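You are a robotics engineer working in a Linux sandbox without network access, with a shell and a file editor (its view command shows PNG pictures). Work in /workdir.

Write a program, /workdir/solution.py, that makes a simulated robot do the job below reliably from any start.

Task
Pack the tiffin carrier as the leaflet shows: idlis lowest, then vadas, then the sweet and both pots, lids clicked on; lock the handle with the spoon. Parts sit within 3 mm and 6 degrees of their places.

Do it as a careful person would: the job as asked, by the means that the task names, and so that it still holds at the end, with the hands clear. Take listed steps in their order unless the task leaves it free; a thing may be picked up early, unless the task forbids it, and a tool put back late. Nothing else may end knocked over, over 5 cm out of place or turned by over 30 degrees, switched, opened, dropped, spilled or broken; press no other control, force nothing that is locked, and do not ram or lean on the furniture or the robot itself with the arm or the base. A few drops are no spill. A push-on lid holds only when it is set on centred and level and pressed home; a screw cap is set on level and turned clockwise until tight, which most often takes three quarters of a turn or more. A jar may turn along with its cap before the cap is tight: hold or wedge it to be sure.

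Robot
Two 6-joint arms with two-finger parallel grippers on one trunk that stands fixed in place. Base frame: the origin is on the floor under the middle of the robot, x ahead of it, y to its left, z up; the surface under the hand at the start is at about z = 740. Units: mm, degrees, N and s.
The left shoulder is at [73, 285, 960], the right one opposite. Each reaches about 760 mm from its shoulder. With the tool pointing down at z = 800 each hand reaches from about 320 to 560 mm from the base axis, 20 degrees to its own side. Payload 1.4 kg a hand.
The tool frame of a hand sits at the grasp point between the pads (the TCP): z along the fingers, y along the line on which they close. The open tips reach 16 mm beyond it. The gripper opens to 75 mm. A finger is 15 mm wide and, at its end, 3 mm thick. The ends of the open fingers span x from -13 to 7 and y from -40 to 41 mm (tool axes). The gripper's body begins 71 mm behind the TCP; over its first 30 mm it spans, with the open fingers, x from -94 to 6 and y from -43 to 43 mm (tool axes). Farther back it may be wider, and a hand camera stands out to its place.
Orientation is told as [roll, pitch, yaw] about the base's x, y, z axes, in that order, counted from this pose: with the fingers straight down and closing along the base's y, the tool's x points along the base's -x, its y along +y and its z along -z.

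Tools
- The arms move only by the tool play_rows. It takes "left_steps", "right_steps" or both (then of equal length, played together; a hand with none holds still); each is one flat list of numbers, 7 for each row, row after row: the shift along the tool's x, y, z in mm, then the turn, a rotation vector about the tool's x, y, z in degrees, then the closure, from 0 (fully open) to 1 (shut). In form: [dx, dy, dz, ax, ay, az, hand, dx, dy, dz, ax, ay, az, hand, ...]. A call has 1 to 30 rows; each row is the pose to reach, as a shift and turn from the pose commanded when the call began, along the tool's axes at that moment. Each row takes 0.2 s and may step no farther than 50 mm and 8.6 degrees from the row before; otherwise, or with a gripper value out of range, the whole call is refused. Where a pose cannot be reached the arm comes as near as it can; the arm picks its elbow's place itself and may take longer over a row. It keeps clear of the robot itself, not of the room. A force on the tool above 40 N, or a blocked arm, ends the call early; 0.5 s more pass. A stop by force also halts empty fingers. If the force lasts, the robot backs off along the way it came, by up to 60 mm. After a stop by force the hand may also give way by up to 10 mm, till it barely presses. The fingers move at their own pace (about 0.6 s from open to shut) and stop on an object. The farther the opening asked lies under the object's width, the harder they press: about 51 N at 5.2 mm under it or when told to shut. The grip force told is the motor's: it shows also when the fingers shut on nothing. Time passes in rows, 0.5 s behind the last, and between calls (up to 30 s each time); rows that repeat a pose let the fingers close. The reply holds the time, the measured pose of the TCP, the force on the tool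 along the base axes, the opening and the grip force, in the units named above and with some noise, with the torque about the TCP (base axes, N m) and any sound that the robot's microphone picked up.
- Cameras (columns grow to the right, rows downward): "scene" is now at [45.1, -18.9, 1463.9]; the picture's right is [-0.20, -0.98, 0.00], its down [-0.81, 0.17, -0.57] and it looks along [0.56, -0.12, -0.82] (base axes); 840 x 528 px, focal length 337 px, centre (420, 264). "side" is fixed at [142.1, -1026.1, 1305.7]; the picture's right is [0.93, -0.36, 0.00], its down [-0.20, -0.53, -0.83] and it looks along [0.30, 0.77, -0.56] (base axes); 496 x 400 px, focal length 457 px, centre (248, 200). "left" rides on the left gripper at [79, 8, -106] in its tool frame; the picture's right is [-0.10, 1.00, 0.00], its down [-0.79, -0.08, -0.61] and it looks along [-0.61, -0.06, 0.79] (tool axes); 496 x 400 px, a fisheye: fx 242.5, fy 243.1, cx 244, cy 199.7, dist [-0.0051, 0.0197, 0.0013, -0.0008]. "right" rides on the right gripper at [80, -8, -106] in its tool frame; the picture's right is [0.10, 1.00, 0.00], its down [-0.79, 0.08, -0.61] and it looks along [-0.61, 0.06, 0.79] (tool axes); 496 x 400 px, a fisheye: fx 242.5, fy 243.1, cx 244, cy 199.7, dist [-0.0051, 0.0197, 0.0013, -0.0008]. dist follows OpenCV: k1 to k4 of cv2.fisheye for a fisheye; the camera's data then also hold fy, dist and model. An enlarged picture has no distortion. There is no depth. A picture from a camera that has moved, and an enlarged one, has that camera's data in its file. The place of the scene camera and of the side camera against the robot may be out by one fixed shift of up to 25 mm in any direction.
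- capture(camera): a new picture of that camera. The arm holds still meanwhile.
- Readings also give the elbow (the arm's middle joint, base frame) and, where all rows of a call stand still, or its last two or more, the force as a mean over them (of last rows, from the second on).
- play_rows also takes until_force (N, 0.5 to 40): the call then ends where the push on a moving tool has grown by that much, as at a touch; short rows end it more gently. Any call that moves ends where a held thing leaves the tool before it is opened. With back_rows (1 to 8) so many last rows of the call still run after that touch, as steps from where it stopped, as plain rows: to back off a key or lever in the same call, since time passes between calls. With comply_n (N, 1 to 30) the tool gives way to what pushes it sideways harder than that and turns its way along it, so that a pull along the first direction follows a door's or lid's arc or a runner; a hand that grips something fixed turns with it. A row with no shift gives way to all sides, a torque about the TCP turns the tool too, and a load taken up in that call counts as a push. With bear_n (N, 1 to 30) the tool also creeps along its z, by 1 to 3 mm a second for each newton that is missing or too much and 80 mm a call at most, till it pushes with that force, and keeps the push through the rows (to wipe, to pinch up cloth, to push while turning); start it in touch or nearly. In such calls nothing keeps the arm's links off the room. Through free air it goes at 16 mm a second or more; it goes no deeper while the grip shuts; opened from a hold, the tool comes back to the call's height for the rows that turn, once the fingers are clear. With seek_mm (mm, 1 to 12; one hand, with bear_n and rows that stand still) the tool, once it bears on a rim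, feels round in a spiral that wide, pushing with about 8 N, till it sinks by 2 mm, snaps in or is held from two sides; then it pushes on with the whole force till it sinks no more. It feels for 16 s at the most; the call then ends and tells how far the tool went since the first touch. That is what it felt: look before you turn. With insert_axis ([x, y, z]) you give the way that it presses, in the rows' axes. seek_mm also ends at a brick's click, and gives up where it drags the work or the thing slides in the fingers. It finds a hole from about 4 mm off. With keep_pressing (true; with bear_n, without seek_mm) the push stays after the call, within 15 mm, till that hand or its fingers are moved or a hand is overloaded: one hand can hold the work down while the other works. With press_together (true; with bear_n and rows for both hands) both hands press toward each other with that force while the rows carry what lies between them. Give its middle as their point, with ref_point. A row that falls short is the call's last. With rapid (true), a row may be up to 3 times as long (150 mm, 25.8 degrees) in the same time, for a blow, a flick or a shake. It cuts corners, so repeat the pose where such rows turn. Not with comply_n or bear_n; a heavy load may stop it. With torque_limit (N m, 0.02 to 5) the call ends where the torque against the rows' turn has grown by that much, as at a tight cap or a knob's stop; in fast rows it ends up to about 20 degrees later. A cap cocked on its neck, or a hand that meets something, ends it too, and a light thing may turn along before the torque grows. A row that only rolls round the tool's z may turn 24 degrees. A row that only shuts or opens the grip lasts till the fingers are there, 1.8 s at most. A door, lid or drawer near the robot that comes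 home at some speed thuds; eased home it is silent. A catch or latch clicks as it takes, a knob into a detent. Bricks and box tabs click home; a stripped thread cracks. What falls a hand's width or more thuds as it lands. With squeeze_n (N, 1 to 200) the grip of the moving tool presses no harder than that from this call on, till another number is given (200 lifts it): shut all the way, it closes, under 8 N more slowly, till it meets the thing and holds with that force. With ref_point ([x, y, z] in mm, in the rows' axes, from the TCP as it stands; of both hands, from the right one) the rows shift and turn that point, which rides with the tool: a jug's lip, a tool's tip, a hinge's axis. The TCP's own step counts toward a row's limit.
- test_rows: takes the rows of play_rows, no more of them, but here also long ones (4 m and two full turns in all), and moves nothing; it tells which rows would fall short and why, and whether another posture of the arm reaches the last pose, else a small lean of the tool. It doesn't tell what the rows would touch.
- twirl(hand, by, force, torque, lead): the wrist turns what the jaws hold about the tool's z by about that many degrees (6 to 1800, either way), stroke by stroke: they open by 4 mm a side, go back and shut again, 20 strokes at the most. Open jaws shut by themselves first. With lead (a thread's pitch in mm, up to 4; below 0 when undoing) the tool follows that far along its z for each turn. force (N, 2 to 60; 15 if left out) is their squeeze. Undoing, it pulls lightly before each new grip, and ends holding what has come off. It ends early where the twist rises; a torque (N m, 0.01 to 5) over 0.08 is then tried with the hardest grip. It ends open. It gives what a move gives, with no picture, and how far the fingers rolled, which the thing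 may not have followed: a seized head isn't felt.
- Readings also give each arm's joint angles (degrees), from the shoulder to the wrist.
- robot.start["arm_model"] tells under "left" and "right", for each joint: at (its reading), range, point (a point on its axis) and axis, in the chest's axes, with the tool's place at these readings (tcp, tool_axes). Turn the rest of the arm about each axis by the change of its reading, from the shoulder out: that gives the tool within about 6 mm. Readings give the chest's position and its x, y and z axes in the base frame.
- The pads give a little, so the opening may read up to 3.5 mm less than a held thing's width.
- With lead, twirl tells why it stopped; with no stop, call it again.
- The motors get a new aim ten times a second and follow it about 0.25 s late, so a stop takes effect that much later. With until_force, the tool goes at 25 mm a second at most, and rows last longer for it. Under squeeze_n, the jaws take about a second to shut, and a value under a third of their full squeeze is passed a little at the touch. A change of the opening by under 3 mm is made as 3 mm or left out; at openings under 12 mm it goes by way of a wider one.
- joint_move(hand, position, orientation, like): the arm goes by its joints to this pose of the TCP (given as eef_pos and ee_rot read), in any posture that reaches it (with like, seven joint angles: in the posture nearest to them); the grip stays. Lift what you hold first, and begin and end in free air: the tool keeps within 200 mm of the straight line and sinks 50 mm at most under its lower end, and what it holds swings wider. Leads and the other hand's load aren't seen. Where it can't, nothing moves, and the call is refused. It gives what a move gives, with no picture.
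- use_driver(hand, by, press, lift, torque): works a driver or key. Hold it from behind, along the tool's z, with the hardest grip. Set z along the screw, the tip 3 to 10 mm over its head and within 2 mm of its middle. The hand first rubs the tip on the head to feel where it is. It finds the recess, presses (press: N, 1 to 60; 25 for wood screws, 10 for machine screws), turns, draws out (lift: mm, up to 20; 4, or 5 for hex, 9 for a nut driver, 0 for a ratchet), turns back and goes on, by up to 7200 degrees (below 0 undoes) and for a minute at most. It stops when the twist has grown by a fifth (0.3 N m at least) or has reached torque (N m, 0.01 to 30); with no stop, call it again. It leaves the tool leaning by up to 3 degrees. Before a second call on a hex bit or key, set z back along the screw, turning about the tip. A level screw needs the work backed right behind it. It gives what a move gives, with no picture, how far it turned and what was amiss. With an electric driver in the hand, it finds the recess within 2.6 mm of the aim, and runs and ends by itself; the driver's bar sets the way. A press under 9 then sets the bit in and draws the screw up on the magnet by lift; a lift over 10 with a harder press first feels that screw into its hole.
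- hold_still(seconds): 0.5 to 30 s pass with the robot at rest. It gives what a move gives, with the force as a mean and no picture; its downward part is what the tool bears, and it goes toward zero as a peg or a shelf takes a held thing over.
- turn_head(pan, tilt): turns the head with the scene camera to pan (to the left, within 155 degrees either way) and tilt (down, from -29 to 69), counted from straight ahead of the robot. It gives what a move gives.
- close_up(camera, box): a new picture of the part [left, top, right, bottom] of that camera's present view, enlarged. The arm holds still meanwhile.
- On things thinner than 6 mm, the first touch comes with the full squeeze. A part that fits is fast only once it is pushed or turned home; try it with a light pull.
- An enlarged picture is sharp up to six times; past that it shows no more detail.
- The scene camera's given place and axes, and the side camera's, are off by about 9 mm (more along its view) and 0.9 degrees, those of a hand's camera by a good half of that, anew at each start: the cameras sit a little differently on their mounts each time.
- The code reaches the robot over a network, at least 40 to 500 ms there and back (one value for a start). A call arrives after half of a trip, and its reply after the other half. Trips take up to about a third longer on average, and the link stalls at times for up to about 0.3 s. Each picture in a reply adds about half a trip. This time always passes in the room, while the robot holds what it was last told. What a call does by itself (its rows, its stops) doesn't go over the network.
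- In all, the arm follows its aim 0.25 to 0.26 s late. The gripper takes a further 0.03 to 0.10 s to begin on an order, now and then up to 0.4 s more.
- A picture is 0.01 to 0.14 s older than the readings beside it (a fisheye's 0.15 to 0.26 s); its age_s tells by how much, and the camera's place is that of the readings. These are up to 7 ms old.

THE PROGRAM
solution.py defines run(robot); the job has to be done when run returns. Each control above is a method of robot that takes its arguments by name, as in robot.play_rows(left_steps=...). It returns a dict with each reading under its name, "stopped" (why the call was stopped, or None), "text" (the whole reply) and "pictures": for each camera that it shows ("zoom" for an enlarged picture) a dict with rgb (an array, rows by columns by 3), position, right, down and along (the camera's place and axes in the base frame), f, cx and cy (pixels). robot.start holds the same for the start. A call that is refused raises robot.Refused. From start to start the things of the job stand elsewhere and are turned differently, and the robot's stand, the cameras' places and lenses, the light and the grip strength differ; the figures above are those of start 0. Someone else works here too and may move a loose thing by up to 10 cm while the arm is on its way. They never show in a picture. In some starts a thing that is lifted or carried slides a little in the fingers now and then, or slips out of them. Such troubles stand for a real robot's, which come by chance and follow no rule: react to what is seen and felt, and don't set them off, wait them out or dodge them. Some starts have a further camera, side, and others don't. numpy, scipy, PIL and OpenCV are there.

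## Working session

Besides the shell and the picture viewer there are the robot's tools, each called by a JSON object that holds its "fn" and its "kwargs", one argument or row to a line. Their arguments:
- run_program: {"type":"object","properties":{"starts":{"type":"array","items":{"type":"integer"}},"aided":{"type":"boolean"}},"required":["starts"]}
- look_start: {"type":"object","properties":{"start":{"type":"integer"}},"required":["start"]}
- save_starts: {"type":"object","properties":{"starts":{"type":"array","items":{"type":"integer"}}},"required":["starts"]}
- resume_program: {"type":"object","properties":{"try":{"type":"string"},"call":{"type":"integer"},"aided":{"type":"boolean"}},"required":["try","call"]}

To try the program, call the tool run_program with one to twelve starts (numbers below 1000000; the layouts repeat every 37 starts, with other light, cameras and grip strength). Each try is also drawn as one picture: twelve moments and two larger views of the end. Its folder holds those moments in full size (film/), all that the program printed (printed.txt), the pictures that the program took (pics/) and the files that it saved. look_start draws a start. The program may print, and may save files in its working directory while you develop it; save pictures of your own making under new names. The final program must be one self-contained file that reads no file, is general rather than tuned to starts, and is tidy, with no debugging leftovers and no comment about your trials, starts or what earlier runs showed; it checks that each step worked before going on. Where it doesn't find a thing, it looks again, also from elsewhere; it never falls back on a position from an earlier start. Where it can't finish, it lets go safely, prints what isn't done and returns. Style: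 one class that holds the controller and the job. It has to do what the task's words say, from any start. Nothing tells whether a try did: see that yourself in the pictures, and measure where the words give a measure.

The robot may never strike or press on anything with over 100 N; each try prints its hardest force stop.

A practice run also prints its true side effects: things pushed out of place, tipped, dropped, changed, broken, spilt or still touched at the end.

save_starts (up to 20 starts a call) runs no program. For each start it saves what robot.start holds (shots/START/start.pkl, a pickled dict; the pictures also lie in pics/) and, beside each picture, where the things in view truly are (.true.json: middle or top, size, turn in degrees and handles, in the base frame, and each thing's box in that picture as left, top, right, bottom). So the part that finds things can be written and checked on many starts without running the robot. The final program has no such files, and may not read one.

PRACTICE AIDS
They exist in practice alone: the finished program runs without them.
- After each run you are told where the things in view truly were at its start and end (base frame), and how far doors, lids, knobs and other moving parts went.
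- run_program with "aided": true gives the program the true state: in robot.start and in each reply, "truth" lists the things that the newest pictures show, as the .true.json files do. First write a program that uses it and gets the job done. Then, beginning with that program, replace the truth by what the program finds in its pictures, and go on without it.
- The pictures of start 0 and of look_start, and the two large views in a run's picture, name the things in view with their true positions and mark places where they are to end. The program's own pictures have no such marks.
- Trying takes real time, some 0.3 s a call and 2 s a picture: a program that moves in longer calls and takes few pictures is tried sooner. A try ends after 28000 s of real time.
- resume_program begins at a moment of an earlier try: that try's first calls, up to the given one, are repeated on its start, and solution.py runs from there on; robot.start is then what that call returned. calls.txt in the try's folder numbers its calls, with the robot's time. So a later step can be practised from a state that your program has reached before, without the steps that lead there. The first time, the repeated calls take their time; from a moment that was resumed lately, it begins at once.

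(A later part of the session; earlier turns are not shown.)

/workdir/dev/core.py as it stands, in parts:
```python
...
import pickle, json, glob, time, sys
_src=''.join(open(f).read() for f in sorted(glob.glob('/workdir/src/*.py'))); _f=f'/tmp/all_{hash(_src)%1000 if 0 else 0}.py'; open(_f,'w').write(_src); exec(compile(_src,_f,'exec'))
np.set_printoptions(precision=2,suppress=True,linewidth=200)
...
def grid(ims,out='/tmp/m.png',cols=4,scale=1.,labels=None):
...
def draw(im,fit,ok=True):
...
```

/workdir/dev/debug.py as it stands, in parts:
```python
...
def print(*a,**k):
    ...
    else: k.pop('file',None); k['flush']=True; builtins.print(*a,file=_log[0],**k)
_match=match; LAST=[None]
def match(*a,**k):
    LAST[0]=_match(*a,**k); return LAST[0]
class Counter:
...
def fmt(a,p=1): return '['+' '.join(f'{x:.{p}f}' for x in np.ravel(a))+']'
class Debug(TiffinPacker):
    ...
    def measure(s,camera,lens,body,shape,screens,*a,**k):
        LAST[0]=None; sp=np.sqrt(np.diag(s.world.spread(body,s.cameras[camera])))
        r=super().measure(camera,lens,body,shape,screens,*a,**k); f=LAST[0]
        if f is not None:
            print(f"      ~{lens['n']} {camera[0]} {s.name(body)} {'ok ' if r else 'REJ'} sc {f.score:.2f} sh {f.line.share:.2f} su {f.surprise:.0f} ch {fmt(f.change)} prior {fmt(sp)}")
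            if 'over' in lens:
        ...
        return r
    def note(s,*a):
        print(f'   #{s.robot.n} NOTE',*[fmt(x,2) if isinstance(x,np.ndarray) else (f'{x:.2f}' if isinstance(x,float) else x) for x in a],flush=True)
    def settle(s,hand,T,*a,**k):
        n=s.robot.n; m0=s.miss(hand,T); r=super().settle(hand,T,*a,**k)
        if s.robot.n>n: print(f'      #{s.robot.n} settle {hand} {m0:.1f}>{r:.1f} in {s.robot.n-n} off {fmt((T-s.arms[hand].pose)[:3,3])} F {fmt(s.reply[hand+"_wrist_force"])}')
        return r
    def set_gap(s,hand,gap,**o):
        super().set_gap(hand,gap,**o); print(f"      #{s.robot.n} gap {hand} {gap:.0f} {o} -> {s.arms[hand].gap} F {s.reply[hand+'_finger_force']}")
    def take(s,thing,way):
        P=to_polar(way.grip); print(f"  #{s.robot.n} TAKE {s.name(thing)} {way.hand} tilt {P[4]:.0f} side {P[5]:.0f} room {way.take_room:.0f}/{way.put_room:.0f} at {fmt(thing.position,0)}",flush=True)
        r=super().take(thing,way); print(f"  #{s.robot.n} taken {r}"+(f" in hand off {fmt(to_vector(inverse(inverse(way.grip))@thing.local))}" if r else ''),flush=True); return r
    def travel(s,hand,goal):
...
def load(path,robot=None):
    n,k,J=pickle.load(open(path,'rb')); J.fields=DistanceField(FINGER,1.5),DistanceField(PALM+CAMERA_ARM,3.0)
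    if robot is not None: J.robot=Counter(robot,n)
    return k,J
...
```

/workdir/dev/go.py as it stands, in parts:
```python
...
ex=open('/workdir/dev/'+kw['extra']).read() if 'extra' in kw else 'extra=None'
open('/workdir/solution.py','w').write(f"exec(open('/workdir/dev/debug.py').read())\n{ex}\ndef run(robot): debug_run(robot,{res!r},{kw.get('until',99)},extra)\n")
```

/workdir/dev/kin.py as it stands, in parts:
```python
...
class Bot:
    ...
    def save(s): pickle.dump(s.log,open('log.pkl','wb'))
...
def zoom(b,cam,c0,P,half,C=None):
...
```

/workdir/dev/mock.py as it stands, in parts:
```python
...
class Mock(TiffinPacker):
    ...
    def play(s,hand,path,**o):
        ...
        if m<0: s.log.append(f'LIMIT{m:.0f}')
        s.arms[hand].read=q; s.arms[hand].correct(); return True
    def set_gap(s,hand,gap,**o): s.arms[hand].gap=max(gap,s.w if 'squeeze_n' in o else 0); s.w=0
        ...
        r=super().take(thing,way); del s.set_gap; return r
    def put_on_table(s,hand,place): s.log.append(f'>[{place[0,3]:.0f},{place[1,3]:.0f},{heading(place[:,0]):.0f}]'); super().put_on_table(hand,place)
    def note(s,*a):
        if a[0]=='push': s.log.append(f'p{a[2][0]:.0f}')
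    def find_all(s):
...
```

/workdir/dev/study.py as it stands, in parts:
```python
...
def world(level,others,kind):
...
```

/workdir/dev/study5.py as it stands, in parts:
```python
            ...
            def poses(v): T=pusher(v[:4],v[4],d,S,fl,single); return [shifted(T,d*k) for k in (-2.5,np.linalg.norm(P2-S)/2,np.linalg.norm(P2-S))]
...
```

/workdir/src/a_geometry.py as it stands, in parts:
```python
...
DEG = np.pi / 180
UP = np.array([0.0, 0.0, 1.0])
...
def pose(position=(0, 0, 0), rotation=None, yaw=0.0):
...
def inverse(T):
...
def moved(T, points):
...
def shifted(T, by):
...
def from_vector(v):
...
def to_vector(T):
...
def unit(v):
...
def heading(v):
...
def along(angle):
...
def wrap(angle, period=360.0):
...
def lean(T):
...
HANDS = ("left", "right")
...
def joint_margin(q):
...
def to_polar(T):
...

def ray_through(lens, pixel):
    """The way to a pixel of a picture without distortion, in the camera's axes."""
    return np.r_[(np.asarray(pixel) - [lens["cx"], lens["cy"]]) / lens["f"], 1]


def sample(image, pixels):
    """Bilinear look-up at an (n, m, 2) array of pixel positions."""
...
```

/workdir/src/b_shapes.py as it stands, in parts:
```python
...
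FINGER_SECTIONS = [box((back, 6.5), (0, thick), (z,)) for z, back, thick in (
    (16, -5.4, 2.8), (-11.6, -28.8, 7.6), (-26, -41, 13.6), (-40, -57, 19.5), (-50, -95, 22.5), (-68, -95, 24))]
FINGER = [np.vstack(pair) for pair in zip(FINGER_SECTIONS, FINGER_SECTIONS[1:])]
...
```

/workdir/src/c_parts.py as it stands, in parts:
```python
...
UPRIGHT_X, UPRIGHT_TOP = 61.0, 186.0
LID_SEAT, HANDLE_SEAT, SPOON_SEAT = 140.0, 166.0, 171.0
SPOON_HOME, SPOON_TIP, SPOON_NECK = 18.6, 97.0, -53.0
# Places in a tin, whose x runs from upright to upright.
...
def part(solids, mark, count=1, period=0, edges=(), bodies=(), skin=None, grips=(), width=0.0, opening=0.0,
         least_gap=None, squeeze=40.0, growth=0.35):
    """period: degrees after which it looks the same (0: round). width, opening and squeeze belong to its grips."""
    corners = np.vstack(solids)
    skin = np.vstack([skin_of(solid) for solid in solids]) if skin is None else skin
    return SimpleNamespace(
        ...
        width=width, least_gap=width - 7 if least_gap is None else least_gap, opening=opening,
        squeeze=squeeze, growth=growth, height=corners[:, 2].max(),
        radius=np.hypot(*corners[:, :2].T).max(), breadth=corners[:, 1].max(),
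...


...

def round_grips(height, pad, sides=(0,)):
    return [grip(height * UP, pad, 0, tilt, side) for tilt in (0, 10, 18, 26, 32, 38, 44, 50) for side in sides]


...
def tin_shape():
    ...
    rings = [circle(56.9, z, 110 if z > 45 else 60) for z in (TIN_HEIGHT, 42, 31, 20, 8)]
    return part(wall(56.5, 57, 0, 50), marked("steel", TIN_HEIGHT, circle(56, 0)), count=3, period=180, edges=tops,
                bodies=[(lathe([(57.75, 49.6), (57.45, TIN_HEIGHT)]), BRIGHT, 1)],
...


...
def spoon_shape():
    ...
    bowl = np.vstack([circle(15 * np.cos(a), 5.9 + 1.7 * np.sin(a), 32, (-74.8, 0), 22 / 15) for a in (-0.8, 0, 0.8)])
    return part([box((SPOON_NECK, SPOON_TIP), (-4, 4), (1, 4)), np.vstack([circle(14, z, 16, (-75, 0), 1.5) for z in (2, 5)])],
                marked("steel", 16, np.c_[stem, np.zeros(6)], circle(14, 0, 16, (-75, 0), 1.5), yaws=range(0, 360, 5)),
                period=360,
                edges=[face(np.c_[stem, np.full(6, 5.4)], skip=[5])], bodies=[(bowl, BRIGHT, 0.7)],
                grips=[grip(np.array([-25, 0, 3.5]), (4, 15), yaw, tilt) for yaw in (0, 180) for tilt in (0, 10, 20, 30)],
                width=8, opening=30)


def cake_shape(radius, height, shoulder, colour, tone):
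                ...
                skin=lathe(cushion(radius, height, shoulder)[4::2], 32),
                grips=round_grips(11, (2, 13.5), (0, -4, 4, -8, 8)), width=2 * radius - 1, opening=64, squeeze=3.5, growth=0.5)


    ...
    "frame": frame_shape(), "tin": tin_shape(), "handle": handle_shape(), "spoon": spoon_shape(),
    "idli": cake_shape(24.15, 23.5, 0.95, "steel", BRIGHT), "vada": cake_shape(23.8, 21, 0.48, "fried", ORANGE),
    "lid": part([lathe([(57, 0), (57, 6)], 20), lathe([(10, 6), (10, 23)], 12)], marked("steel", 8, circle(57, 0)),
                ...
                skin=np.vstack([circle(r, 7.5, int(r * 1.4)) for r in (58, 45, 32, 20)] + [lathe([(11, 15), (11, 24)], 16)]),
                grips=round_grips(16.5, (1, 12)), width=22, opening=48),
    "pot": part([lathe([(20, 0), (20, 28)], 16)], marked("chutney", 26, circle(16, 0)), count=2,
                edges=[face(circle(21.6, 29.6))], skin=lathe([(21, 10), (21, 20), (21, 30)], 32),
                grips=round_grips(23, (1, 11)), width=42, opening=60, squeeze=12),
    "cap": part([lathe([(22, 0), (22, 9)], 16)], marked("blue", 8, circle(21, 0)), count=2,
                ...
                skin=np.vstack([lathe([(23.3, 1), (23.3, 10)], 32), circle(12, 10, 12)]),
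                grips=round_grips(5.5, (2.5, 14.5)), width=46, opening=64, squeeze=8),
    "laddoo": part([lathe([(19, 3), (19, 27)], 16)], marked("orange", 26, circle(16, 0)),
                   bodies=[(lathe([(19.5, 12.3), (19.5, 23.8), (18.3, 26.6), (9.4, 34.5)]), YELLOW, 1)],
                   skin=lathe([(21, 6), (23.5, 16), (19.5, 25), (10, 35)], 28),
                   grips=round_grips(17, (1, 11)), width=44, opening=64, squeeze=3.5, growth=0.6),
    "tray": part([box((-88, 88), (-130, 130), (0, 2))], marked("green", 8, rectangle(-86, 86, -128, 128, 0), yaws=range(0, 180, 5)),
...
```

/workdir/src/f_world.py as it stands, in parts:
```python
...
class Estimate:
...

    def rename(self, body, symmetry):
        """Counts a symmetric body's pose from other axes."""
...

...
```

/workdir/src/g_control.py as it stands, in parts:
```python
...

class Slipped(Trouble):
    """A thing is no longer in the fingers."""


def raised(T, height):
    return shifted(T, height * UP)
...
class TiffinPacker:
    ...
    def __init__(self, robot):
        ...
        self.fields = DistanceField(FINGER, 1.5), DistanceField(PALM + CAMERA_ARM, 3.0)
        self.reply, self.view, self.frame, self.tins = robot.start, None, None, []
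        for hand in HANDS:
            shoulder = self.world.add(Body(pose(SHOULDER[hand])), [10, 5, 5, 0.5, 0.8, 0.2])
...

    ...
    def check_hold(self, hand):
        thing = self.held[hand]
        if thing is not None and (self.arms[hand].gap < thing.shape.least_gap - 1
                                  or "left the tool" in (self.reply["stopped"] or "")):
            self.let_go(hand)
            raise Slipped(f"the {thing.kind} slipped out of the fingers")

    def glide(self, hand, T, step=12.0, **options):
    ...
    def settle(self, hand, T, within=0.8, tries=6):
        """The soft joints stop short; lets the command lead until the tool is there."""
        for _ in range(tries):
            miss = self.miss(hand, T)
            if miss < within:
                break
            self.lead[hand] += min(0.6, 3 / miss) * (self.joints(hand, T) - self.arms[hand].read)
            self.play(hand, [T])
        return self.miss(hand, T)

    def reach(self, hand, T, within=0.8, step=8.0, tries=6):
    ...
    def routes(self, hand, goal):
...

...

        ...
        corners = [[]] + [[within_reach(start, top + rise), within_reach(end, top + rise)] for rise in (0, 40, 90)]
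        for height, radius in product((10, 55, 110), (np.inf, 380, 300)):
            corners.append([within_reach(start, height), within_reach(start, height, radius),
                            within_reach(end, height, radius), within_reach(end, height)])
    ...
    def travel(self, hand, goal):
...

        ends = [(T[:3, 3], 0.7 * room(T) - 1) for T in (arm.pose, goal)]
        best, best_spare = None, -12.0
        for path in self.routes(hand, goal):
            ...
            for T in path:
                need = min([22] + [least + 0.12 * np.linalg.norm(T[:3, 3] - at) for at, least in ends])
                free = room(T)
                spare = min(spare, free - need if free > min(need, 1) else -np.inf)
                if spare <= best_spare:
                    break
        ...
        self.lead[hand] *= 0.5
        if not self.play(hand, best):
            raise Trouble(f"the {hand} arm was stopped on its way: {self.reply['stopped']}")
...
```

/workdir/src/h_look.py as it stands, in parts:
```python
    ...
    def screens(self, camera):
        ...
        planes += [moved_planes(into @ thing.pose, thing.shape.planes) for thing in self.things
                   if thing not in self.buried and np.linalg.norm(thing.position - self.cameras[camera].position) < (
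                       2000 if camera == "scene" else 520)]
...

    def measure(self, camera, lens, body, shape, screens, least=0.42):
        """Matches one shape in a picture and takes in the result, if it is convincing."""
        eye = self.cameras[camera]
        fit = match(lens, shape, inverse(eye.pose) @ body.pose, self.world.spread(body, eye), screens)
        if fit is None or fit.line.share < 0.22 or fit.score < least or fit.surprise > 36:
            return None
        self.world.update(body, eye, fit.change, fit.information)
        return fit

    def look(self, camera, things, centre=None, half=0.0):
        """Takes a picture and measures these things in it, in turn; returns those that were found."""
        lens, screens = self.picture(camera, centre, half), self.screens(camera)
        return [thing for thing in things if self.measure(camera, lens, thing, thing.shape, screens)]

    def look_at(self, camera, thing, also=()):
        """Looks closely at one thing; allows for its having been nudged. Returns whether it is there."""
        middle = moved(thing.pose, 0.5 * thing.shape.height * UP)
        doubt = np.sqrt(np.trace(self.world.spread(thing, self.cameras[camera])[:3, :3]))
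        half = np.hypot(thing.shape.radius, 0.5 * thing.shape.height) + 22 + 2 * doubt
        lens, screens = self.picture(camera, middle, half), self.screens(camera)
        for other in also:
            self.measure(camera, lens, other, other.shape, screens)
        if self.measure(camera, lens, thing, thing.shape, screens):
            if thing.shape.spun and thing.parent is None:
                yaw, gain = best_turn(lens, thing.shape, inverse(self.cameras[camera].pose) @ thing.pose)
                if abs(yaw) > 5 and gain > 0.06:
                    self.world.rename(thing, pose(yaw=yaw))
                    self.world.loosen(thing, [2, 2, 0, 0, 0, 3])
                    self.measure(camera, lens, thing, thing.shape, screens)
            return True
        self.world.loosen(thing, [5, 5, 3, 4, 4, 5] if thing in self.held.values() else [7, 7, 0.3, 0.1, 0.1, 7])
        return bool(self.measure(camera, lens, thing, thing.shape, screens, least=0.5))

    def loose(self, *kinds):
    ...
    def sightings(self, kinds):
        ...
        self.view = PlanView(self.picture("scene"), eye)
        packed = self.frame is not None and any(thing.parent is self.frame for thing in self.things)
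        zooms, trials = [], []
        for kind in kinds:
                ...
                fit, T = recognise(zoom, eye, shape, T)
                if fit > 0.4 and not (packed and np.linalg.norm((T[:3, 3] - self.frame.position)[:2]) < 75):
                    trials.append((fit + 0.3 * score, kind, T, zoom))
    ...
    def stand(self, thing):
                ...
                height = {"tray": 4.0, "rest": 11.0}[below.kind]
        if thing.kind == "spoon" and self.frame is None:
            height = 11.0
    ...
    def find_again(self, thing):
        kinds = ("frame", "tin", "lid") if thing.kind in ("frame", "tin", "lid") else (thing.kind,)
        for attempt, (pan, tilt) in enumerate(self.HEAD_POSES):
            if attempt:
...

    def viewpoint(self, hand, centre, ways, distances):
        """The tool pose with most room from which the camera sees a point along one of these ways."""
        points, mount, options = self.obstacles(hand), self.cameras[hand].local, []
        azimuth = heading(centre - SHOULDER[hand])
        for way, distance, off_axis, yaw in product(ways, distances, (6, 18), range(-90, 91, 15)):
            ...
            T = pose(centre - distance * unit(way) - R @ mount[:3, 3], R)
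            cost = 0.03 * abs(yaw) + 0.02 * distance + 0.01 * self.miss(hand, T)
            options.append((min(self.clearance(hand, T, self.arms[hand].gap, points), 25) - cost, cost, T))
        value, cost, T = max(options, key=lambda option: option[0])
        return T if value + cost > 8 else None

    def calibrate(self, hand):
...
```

View /tmp/m.png

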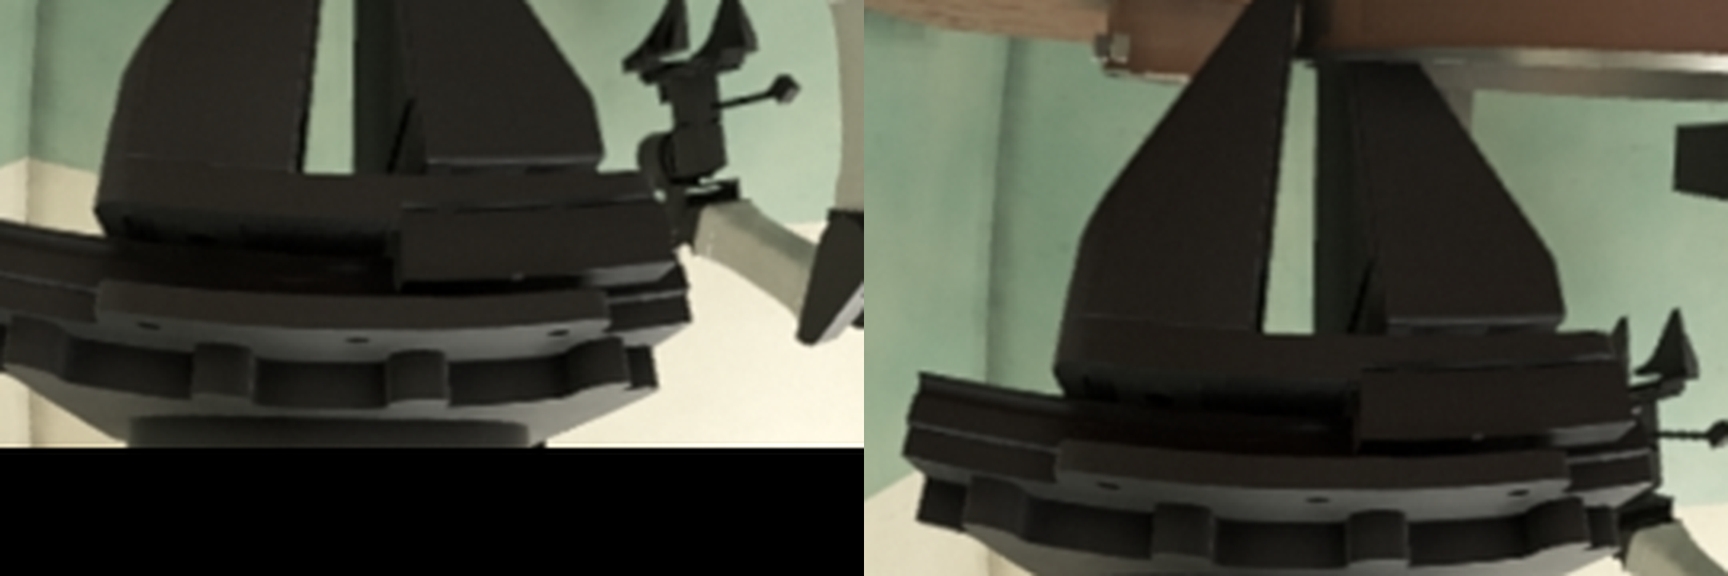

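```bash
cd /workdir; python - <<'EOF'
from PIL import Image
d='/workdir/runs/015_start0/pics/'
a=Image.open(d+'160_right.png').crop((225,90,485,270)).resize((1040,720),Image.LANCZOS); b=Image.open(d+'210_right.png').crop((225,60,485,240)).resize((1040,720),Image.LANCZOS)
M=Image.new('RGB',(2080,720)); M.paste(a,(0,0)); M.paste(b,(1040,0)); M.resize((1560,540),Image.LANCZOS).save('/tmp/m.png')
EOF
df -h /workdir | tail -1
```

```text
/dev/vda        252G  2.8G   79G   4% /
```

View /tmp/m.png

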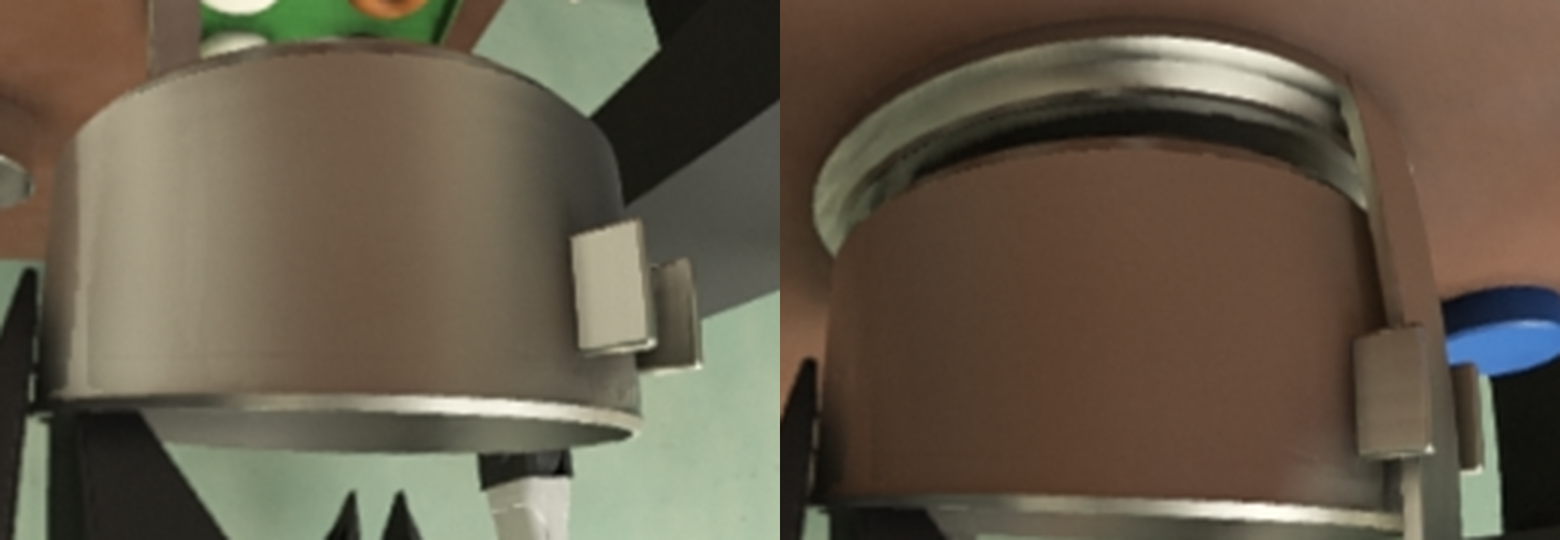

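```bash
cd /workdir; cat > /tmp/a.py <<'EOF'
exec(open('/workdir/dev/core.py').read())
def loadpic(f):
    d=json.load(open(f[:-3]+'json')); d['rgb']=np.array(Image.open(f).convert('RGB')); return smoothed(d)
fs=sorted(glob.glob('runs/016_start0/pics/*zoom.png')); fs=[fs[0],fs[1],fs[3]]; P=[(loadpic(f),(372,75,744)) for f in fs]
fs=sorted(glob.glob('runs/015_start0/pics/*zoom.png'))[-4:-1]; P+=[(loadpic(f),(378,-3,744)) for f in fs]
T0=[]
for L,p in P:
    T=inverse(camera_pose(L))@pose(p); f=match(L,SHAPES['idli'],T,np.diag(np.square([6,6,5,.3,.3,.1])),()); T0.append(T@from_vector(f.change))
import itertools
res=[]
for r,h,sh,e in itertools.product((23.8,),(22,23,24,25),(.5,.6,.7,.8,.95),(1,)):
    S=cake_shape(r,h,sh,'steel',BRIGHT); S.growth=.15
    sc=[match(L,S,T,np.diag(np.square([3,3,3,.5,.5,.1])),()).score for (L,_),T in zip(P,T0)]
    res.append((np.mean(sc),r,h,sh,np.round(sc,2)))
for x in sorted(res,key=lambda x:-x[0])[:6]: print(x)
t=json.load(open('shots/0/pics/000_scene.true.json')); t=t if isinstance(t,list) else t['things']
print({x['name']:x['size'] for x in t})
EOF
python /tmp/a.py
```

```text
(np.float64(0.8076238190216999), 23.8, 24, 0.6, array([0.96, 0.81, 0.6 , 0.83, 0.83, 0.81]))
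(np.float64(0.8004726818150659), 23.8, 23, 0.5, array([0.96, 0.8 , 0.6 , 0.83, 0.83, 0.79]))
(np.float64(0.7924561168193298), 23.8, 25, 0.6, array([0.96, 0.8 , 0.61, 0.8 , 0.81, 0.78]))
(np.float64(0.7603013436415685), 23.8, 24, 0.5, array([0.95, 0.78, 0.59, 0.77, 0.77, 0.71]))
(np.float64(0.7310944501187677), 23.8, 23, 0.6, array([0.97, 0.68, 0.49, 0.75, 0.76, 0.73]))
(np.float64(0.7252833253826848), 23.8, 25, 0.8, array([0.96, 0.73, 0.52, 0.78, 0.63, 0.74]))
{'tiffin frame': [125.0, 125.0, 187.0], 'tiffin tin': [134.0, 116.0, 52.0], 'idli': [48.0, 48.0, 22.0], 'vada': [48.0, 48.0, 21.0], 'chutney pot': [42.0, 42.0, 30.0], 'laddoo sweet': [47.0, 47.0, 36.0], 'tiffin lid': [116.0, 116.0, 24.0], 'carrying handle': [138.0, 27.0, 50.0], 'tiffin spoon': [194.0, 30.0, 6.0]}
```

```bash
cd /workdir; cat > /tmp/a.py <<'EOF'
import json,glob,numpy as np,pickle
rows={}
for d in sorted(glob.glob('shots/*'),key=lambda d:int(d.split('/')[1])):
    n=int(d.split('/')[1]); T=[]
    for f in glob.glob(d+'/pics/*.true.json'):
        t=json.load(open(f)); T+=t if isinstance(t,list) else t['things']
    U={(x['name'],tuple(x['centre'])) for x in T}
    for name,c in U:
        r=min(np.hypot(c[0]-60,c[1]-s) for s in (300,-300)); rows.setdefault(name,[]).append((int(r),n))
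for k,v in rows.items(): v.sort(); print(k,len(v),v[:2],v[-7:])
EOF
python /tmp/a.py; ls shots | tr '\n' ' '
```

```text
tiffin tin 60 [(352, 19), (363, 5)] [(653, 19), (662, 17), (668, 12), (686, 9), (686, 17), (698, 9), (719, 18)]
chutney pot 40 [(222, 5), (237, 0)] [(479, 15), (517, 9), (523, 10), (538, 18), (564, 7), (571, 17), (578, 11)]
carrying handle 20 [(366, 10), (402, 0)] [(473, 6), (476, 14), (483, 16), (487, 18), (489, 3), (489, 4), (531, 1)]
idli 60 [(318, 13), (323, 6)] [(458, 16), (459, 12), (465, 18), (467, 9), (484, 17), (485, 12), (522, 12)]
vada 60 [(240, 13), (246, 6)] [(390, 18), (392, 16), (393, 9), (401, 2), (415, 12), (421, 17), (458, 12)]
tiffin spoon 20 [(260, 8), (286, 13)] [(392, 1), (393, 12), (406, 2), (417, 10), (435, 18), (455, 9), (470, 19)]
laddoo sweet 20 [(231, 19), (237, 11)] [(410, 16), (417, 8), (420, 12), (499, 5), (566, 9), (584, 6), (689, 18)]
tiffin frame 20 [(405, 7), (416, 6)] [(557, 5), (564, 15), (597, 16), (597, 17), (614, 12), (642, 18), (665, 9)]
tiffin lid 20 [(546, 11), (569, 7)] [(663, 17), (677, 18), (689, 15), (695, 2), (701, 19), (722, 1), (729, 12)]
0 1 10 11 12 13 14 15 16 17 18 19 2 3 4 5 6 7 8 9 
```

```bash
cd /workdir; python dev/see.py 014 62 66 71 73 s0.8
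```

```text
[62, 66, 71, 73]
```

View /tmp/m.png

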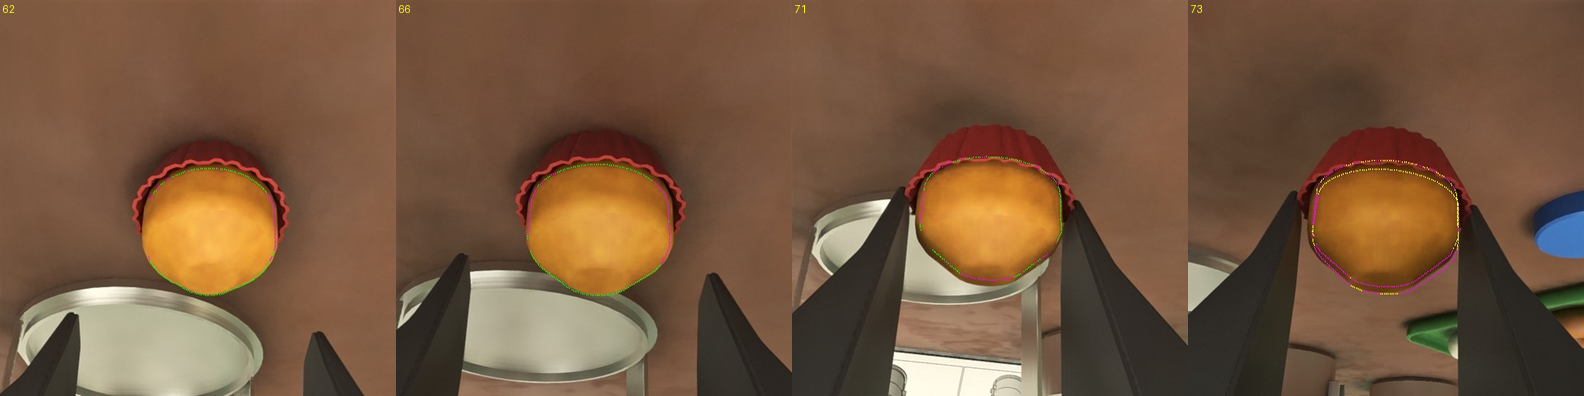

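```bash
cd /workdir; cat > /tmp/a.py <<'EOF'
exec(open('/workdir/dev/core.py').read())
def loadpic(f):
    d=json.load(open(f[:-3]+'json')); d['rgb']=np.array(Image.open(f).convert('RGB')); return smoothed(d)
fs=sorted(glob.glob('runs/014_start0/pics/*.png'))
calls=[l.split() for l in open('runs/014_start0/calls.txt')]
pn=[int(c[0]) for c in calls if c[-1] in('close_up','capture')]; fs=fs[-len(pn):]; F=dict(zip(pn,fs))
P=[(loadpic(F[n]),p) for n,p in ((62,(379,-215,740)),(66,(379,-215,740)),(71,(379,-215,770)),(73,(282,-262,775)),(79,(282,-262,740)),(47,(379,-215,740)),(48,(379,-215,740)),(52,(379,-215,740)))]
T0=[]
for L,p in P:
    T=inverse(camera_pose(L))@pose(p); f=match(L,SHAPES['laddoo'],T,np.diag(np.square([8,8,6,.3,.3,.1])),()); T0.append(None if f is None else T@from_vector(f.change))
PT=[(L,T) for (L,_),T in zip(P,T0) if T is not None]
def sc(v,show=False):
    S=SimpleNamespace(**vars(SHAPES['laddoo'])); S.bodies=[(lathe(list(zip(v[::2],v[1::2]))),YELLOW,1)]; S.growth=.15
    fits=[refine(L,S,T,np.diag(np.square([2,2,2,.5,.5,.1])),(),np.zeros(6),4,220) for L,T in PT]
    if show:
        ims=[]
        for (L,T),f in zip(PT,fits): im=L['rgb'].copy(); draw(im,f); ims.append(im)
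        grid(ims[:5],cols=5,scale=.7); print([round(f.score,2) for f in fits],[f.change[:3] for f in fits])
    return np.mean([f.score for f in fits])
v=np.array([19,13,20,19,19.3,25,16,30.5,8,35.5]); best=sc(v)
for step in (1,1,.5,.5):
    for i in range(9):
        for d in (step,-step):
            w=v.copy(); w[i]+=d; s=sc(w)
            if s>best: v,best=w,s; break
print(v,best); sc(v,True)
EOF
python /tmp/a.py
```

```text
[19.5 14.  20.  19.  19.3 25.5 14.5 30.5  8.  35.5] 0.7239988595139263
[np.float64(0.8), np.float64(0.79), np.float64(0.53), np.float64(0.41), np.float64(0.69), np.float64(0.98), np.float64(0.87)] [array([-1.93, -0.85,  1.5 ]), array([-2.6 , -1.11,  0.81]), array([0.08, 0.22, 0.48]), array([-1.44, -2.37,  0.27]), array([-1.8 , -1.72,  1.34]), array([-0.14, -0.09, -0.25]), array([ 0.04, -0.21, -0.71])]
```

View /tmp/m.png

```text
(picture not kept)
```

```bash
cd /workdir; ls -la src; ls runs | tail -4; grep -n "BASE_FLOOR\b" src/c_parts.py
```

```text
total 112
drwxr-xr-x 2 agent agent  4096 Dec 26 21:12 .
drwxr-xr-x 9 agent agent  4096 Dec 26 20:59 ..
-rw-r--r-- 1 agent agent  6604 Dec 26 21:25 a_geometry.py
-rw-r--r-- 1 agent agent  6463 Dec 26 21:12 b_shapes.py
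-rw-r--r-- 1 agent agent  8859 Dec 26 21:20 c_parts.py
-rw-r--r-- 1 agent agent  8746 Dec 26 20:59 d_match.py
-rw-r--r-- 1 agent agent  5766 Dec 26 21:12 e_survey.py
-rw-r--r-- 1 agent agent  5255 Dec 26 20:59 f_world.py
-rw-r--r-- 1 agent agent 11789 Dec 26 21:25 g_control.py
-rw-r--r-- 1 agent agent 11732 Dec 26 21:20 h_look.py
-rw-r--r-- 1 agent agent  9054 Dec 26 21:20 i_carry.py
-rw-r--r-- 1 agent agent 11401 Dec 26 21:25 j_job.py
013_start9
014_start0
015_start0
016_start0
6:TIN_HEIGHT, TIN_PITCH, TIN_FLOOR, BASE_FLOOR = 52.0, 46.0, 2.5, 1.0
```

```bash
cd /workdir; cp -r src old/src_ctx3; python - <<'EOF'
def sub(f,*pairs):
    p='/workdir/src/'+f; s=open(p).read()
    for a,b in zip(pairs[::2],pairs[1::2]):
        assert s.count(a)==1,(f,a,s.count(a)); s=s.replace(a,b)
    open(p,'w').write(s)
sub('a_geometry.py','''def ray_through(lens, pixel):
    """The way to a pixel of a picture without distortion, in the camera's axes."""
    return np.r_[(np.asarray(pixel) - [lens["cx"], lens["cy"]]) / lens["f"], 1]


''','')
sub('b_shapes.py','(16, -5.4, 2.8)','(15, -5.4, 2.8)')
sub('c_parts.py','52.0, 46.0, 2.5, 1.0','52.0, 46.0, 2.5, 4.0',
'LID_SEAT, HANDLE_SEAT, SPOON_SEAT = 140.0, 166.0, 171.0','CAP_SEAT, LID_SEAT, HANDLE_SEAT, SPOON_SEAT = 22.0, 142.0, 166.0, 168.5',
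'''         least_gap=None, squeeze=40.0, growth=0.35):
    """period: degrees after which it looks the same (0: round). width, opening and squeeze belong to its grips."""
    corners = np.vstack(solids)
''','''         least_gap=None, squeeze=40.0, growth=0.35, pinch=None):
    """period: degrees after which it looks the same (0: round). width, opening and squeeze belong to its grips."""
    corners = np.vstack(solids)
    if pinch is not None:
        grips = [pinch.grip(tilt, side, 0) for tilt in (0, 10, 18, 26, 32, 38, 44, 50, 54)
                 for side in range(-pinch.side, pinch.side + 1, 4)]
''','squeeze=squeeze, growth=growth,','squeeze=squeeze, growth=growth, pinch=pinch,',
'''def round_grips(height, pad, sides=(0,)):
    return [grip(height * UP, pad, 0, tilt, side) for tilt in (0, 10, 18, 26, 32, 38, 44, 50) for side in sides]
''','''def pinched(height, pad, play, side=0):
    """How a round thing is held: at a height, by a point of the pads give or take, and how far askew at most."""
    return SimpleNamespace(play=play, side=side,
                           grip=lambda tilt, askew, off: grip(height * UP, (pad[0] + off, pad[1]), 0, tilt, askew))
''',
'return part(wall(56.5, 57, 0, 50), marked','return part(wall(56.5, 57, 0, 50) + [lathe([(56, 0), (56, 1)], 20)], marked',
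'grips=round_grips(11, (2, 13.5), (0, -4, 4, -8, 8)), width=2 * radius - 1, opening=64, squeeze=3.5, growth=0.5)',
'pinch=pinched(11, (1.5, 12.5), 1.5, 8), width=47.2, opening=64, squeeze=SOFT, growth=0.4)',
'cake_shape(24.15, 23.5, 0.95,','cake_shape(23.8, 23, 0.54,',
'grips=round_grips(16.5, (1, 12))','pinch=pinched(16.5, (1, 11), 0)',
'grips=round_grips(23, (1, 11))','pinch=pinched(23, (0, 10), 4.5)',
'grips=round_grips(5.5, (2.5, 14.5))','pinch=pinched(5.5, (1.5, 13), 3)',
'[(19.5, 12.3), (19.5, 23.8), (18.3, 26.6), (9.4, 34.5)]','[(19.5, 14), (20, 19), (19.3, 25.5), (14.5, 30.5), (8, 35.5)]',
'(10, 35)], 28)','(10, 35)], 32)',
'grips=round_grips(17, (1, 11)), width=44, opening=64, squeeze=3.5, growth=0.6','pinch=pinched(16, (1, 10.5), 2.5), width=46.8, opening=64, squeeze=SOFT, growth=0.5',
'SPOON_HOME, SPOON_TIP','SOFT = 6.0  # newtons that food may be squeezed with\nSPOON_HOME, SPOON_TIP',
'''    return part([box((SPOON_NECK, SPOON_TIP), (-4, 4), (1, 4)),''','''    return part([box((SPOON_NECK, SPOON_TIP), (-4, 4), (3, 5)),''',
'''edges=[face(np.c_[stem, np.full(6, 5.4)], skip=[5])], bodies=[(bowl, BRIGHT, 0.7)],''',
'''edges=[face(np.c_[stem, np.full(6, 5.4)], skip=[5])], bodies=[(bowl, BRIGHT, 0.7)],''',
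'(4, 15), yaw, tilt) for yaw in (0, 180) for tilt in (0, 10, 20, 30)]','(1, 13), yaw, tilt) for yaw in (0, 180) for tilt in (0, 10, 20, 30)]')
sub('g_control.py','''class Slipped(Trouble):
    """A thing is no longer in the fingers."""


''','',
'''        self.reply, self.view, self.frame, self.tins = robot.start, None, None, []
''','''        self.reply, self.view, self.tins = robot.start, None, []
        self.frame, self.frame_place, self.current, self.fallen = None, None, None, None
''',
'''        if thing is not None and (self.arms[hand].gap < thing.shape.least_gap - 1
                                  or "left the tool" in (self.reply["stopped"] or "")):
            self.let_go(hand)
            raise Slipped(f"the {thing.kind} slipped out of the fingers")
''','''        if thing is not None and (self.arms[hand].gap < thing.shape.least_gap or self.reply[hand + "_finger_force"] < 0.6
                                  or "left the tool" in (self.reply["stopped"] or "")):
            self.let_go(hand)
            self.fallen = hand, thing
            raise Trouble(f"the {thing.kind} slipped out of the fingers")
''',
'''        """The soft joints stop short; lets the command lead until the tool is there."""
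        for _ in range(tries):
            miss = self.miss(hand, T)
            if miss < within:
                break
            self.lead[hand] += min(0.6, 3 / miss) * (self.joints(hand, T) - self.arms[hand].read)
            self.play(hand, [T])
        return self.miss(hand, T)
''','''        """The soft joints stop short; lets the command lead until the tool is there or is held back."""
        arm, lead = self.arms[hand], self.lead[hand].copy()
        for _ in range(tries):
            miss = self.miss(hand, T)
            if miss < within:
                break
            self.lead[hand] += min(0.6, 3 / miss) * (self.joints(hand, T) - arm.read)
            self.play(hand, [T])
            against = unit(arm.position - T[:3, 3]) @ self.reply[hand + "_wrist_force"]
            if against > 6 and self.miss(hand, T) > max(miss - 0.7, 2.5):
                self.lead[hand] = lead
                break
        return self.miss(hand, T)

    def feel(self, hand, T, step=4.0):
        """Goes straight to a pose, giving up at a firm touch; returns whether it got there."""
        for _ in range(3):
            miss = self.miss(hand, T)
            if self.glide(hand, T, step, until_force=7):
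                break
            if self.miss(hand, T) > max(miss - 1.5, 3.5):
                return False
        return self.settle(hand, T, 2, 4) < 3.5
''',
'''        ends = [(T[:3, 3], 0.7 * room(T) - 1) for T in (arm.pose, goal)]
''','''        def lowest(T):
            return min(T[2, 3] - 15, np.inf if load is None else (T @ load.local)[2, 3]) - TABLE

        ends = [(T[:3, 3], room(T), lowest(T)) for T in (arm.pose, goal)]
''',
'''                need = min([22] + [least + 0.12 * np.linalg.norm(T[:3, 3] - at) for at, least in ends])
                free = room(T)
                spare = min(spare, free - need if free > min(need, 1) else -np.inf)
''','''                away = [np.linalg.norm(T[:3, 3] - at) for at, _, _ in ends]
                need = min([22] + [min(0.7 * end[1], end[1]) - 1.5 + 0.1 * way for way, end in zip(away, ends)])
                height = min([62] + [end[2] - 3 + 0.4 * way for way, end in zip(away, ends)])
                free = room(T)
                spare = min(spare, free - need if free > min(need, 0.5) else -np.inf, 0.15 * (lowest(T) - height))
''',
'best, best_spare = None, -12.0','best, best_spare = None, -16.0',
'if not self.play(hand, best):','if not self.play(hand, best + best[-1:]):',
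'''        for height, radius in product((10, 55, 110), (np.inf, 380, 300)):
''','''        for height, radius in product((-60, 10, 55, 110), (np.inf, 380, 300)):
''')
sub('h_look.py','''                   if thing not in self.buried and np.linalg''','''                   if thing not in self.buried and np.linalg''',
'''    def measure(self, camera, lens, body, shape, screens, least=0.42):
        """Matches one shape in a picture and takes in the result, if it is convincing."""
        eye = self.cameras[camera]
        fit = match(lens, shape, inverse(eye.pose) @ body.pose, self.world.spread(body, eye), screens)
        if fit is None or fit.line.share < 0.22 or fit.score < least or fit.surprise > 36:
            return None
        self.world.update(body, eye, fit.change, fit.information)
        return fit
''','''    def measure(self, camera, lens, body, shape, screens, least=0.42):
        """Matches one shape in a picture and takes in the result, if it is convincing.

        Where a thing fits poorly, tries whether it has been nudged or has slid in the fingers.
        """
        eye = self.cameras[camera]

        def attempt():
            fit = match(lens, shape, inverse(eye.pose) @ body.pose, self.world.spread(body, eye), screens)
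            return fit if fit and fit.line.share > 0.22 and fit.score > least and fit.surprise < 36 else None

        best = attempt()
        if body.kind and (best is None or best.score < 0.62 or best.surprise > 14):
            known = self.world.covariance.copy()
            self.world.loosen(self.frame if body in self.tins else body,
                              [5, 5, 4, 4, 4, 5] if body in self.held.values() else [6, 6, 0.2, 0.1, 0.1, 5])
            wider = attempt()
            if wider and wider.score > (max(best.score + 0.08 * (best.surprise < 14), 0.5) if best else 0.55):
                best = wider
            else:
                self.world.covariance = known
        if best:
            self.world.update(body, eye, best.change, best.information)
        return best
''',
'''    def look_at(self, camera, thing, also=()):
        """Looks closely at one thing; allows for its having been nudged. Returns whether it is there."""''',
'''    def look_at(self, camera, thing):
        """Looks closely at one thing; returns whether it is there."""''',
'''        for other in also:
            self.measure(camera, lens, other, other.shape, screens)
        if self.measure(camera, lens, thing, thing.shape, screens):
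            if thing.shape.spun and thing.parent is None:
                yaw, gain = best_turn(lens, thing.shape, inverse(self.cameras[camera].pose) @ thing.pose)
                if abs(yaw) > 5 and gain > 0.06:
                    self.world.rename(thing, pose(yaw=yaw))
                    self.world.loosen(thing, [2, 2, 0, 0, 0, 3])
                    self.measure(camera, lens, thing, thing.shape, screens)
            return True
        self.world.loosen(thing, [5, 5, 3, 4, 4, 5] if thing in self.held.values() else [7, 7, 0.3, 0.1, 0.1, 7])
        return bool(self.measure(camera, lens, thing, thing.shape, screens, least=0.5))
''','''        if not self.measure(camera, lens, thing, thing.shape, screens):
            return False
        if thing.shape.spun and thing.parent is None:
            yaw, gain = best_turn(lens, thing.shape, inverse(self.cameras[camera].pose) @ thing.pose)
            if abs(yaw) > 5 and gain > 0.06:
                self.world.rename(thing, pose(yaw=yaw))
                self.world.loosen(thing, [2, 2, 0, 0, 0, 3])
                self.measure(camera, lens, thing, thing.shape, screens)
        return True
''',
'''        packed = self.frame is not None and any(thing.parent is self.frame for thing in self.things)
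''','',
'not (packed and np','not (self.tins and np',
'''        if thing.kind == "spoon" and self.frame is None:''','''        if thing.kind == "spoon" and not self.loose("rest"):''',
'''        kinds = ("frame", "tin", "lid") if thing.kind in ("frame", "tin", "lid") else (thing.kind,)
''','''        alike = ("tin", "lid") if self.tins else ("tin", "lid", "frame")
        kinds = alike if thing.kind in alike else (thing.kind,)
''',
'''    def viewpoint(self, hand, centre, ways, distances):
        """The tool pose with most room from which the camera sees a point along one of these ways."""
        points, mount, options = self.obstacles(hand), self.cameras[hand].local, []
''','''    def find_stack(self):
        """Finds the frame with its tins again, should it have been moved."""
        for hand in HANDS:
            self.park(hand)
        top = ([self.tins[-1]] + [thing for thing in self.things if thing.kind == "lid" and thing.parent])[-1]
        for doubt in (0, 30):
            self.world.loosen(self.frame, [doubt, doubt, 0, 0, 0, 0])
            if self.look_at("scene", top) and self.look_at("scene", self.frame):
                return
        raise Trouble("lost the carrier")

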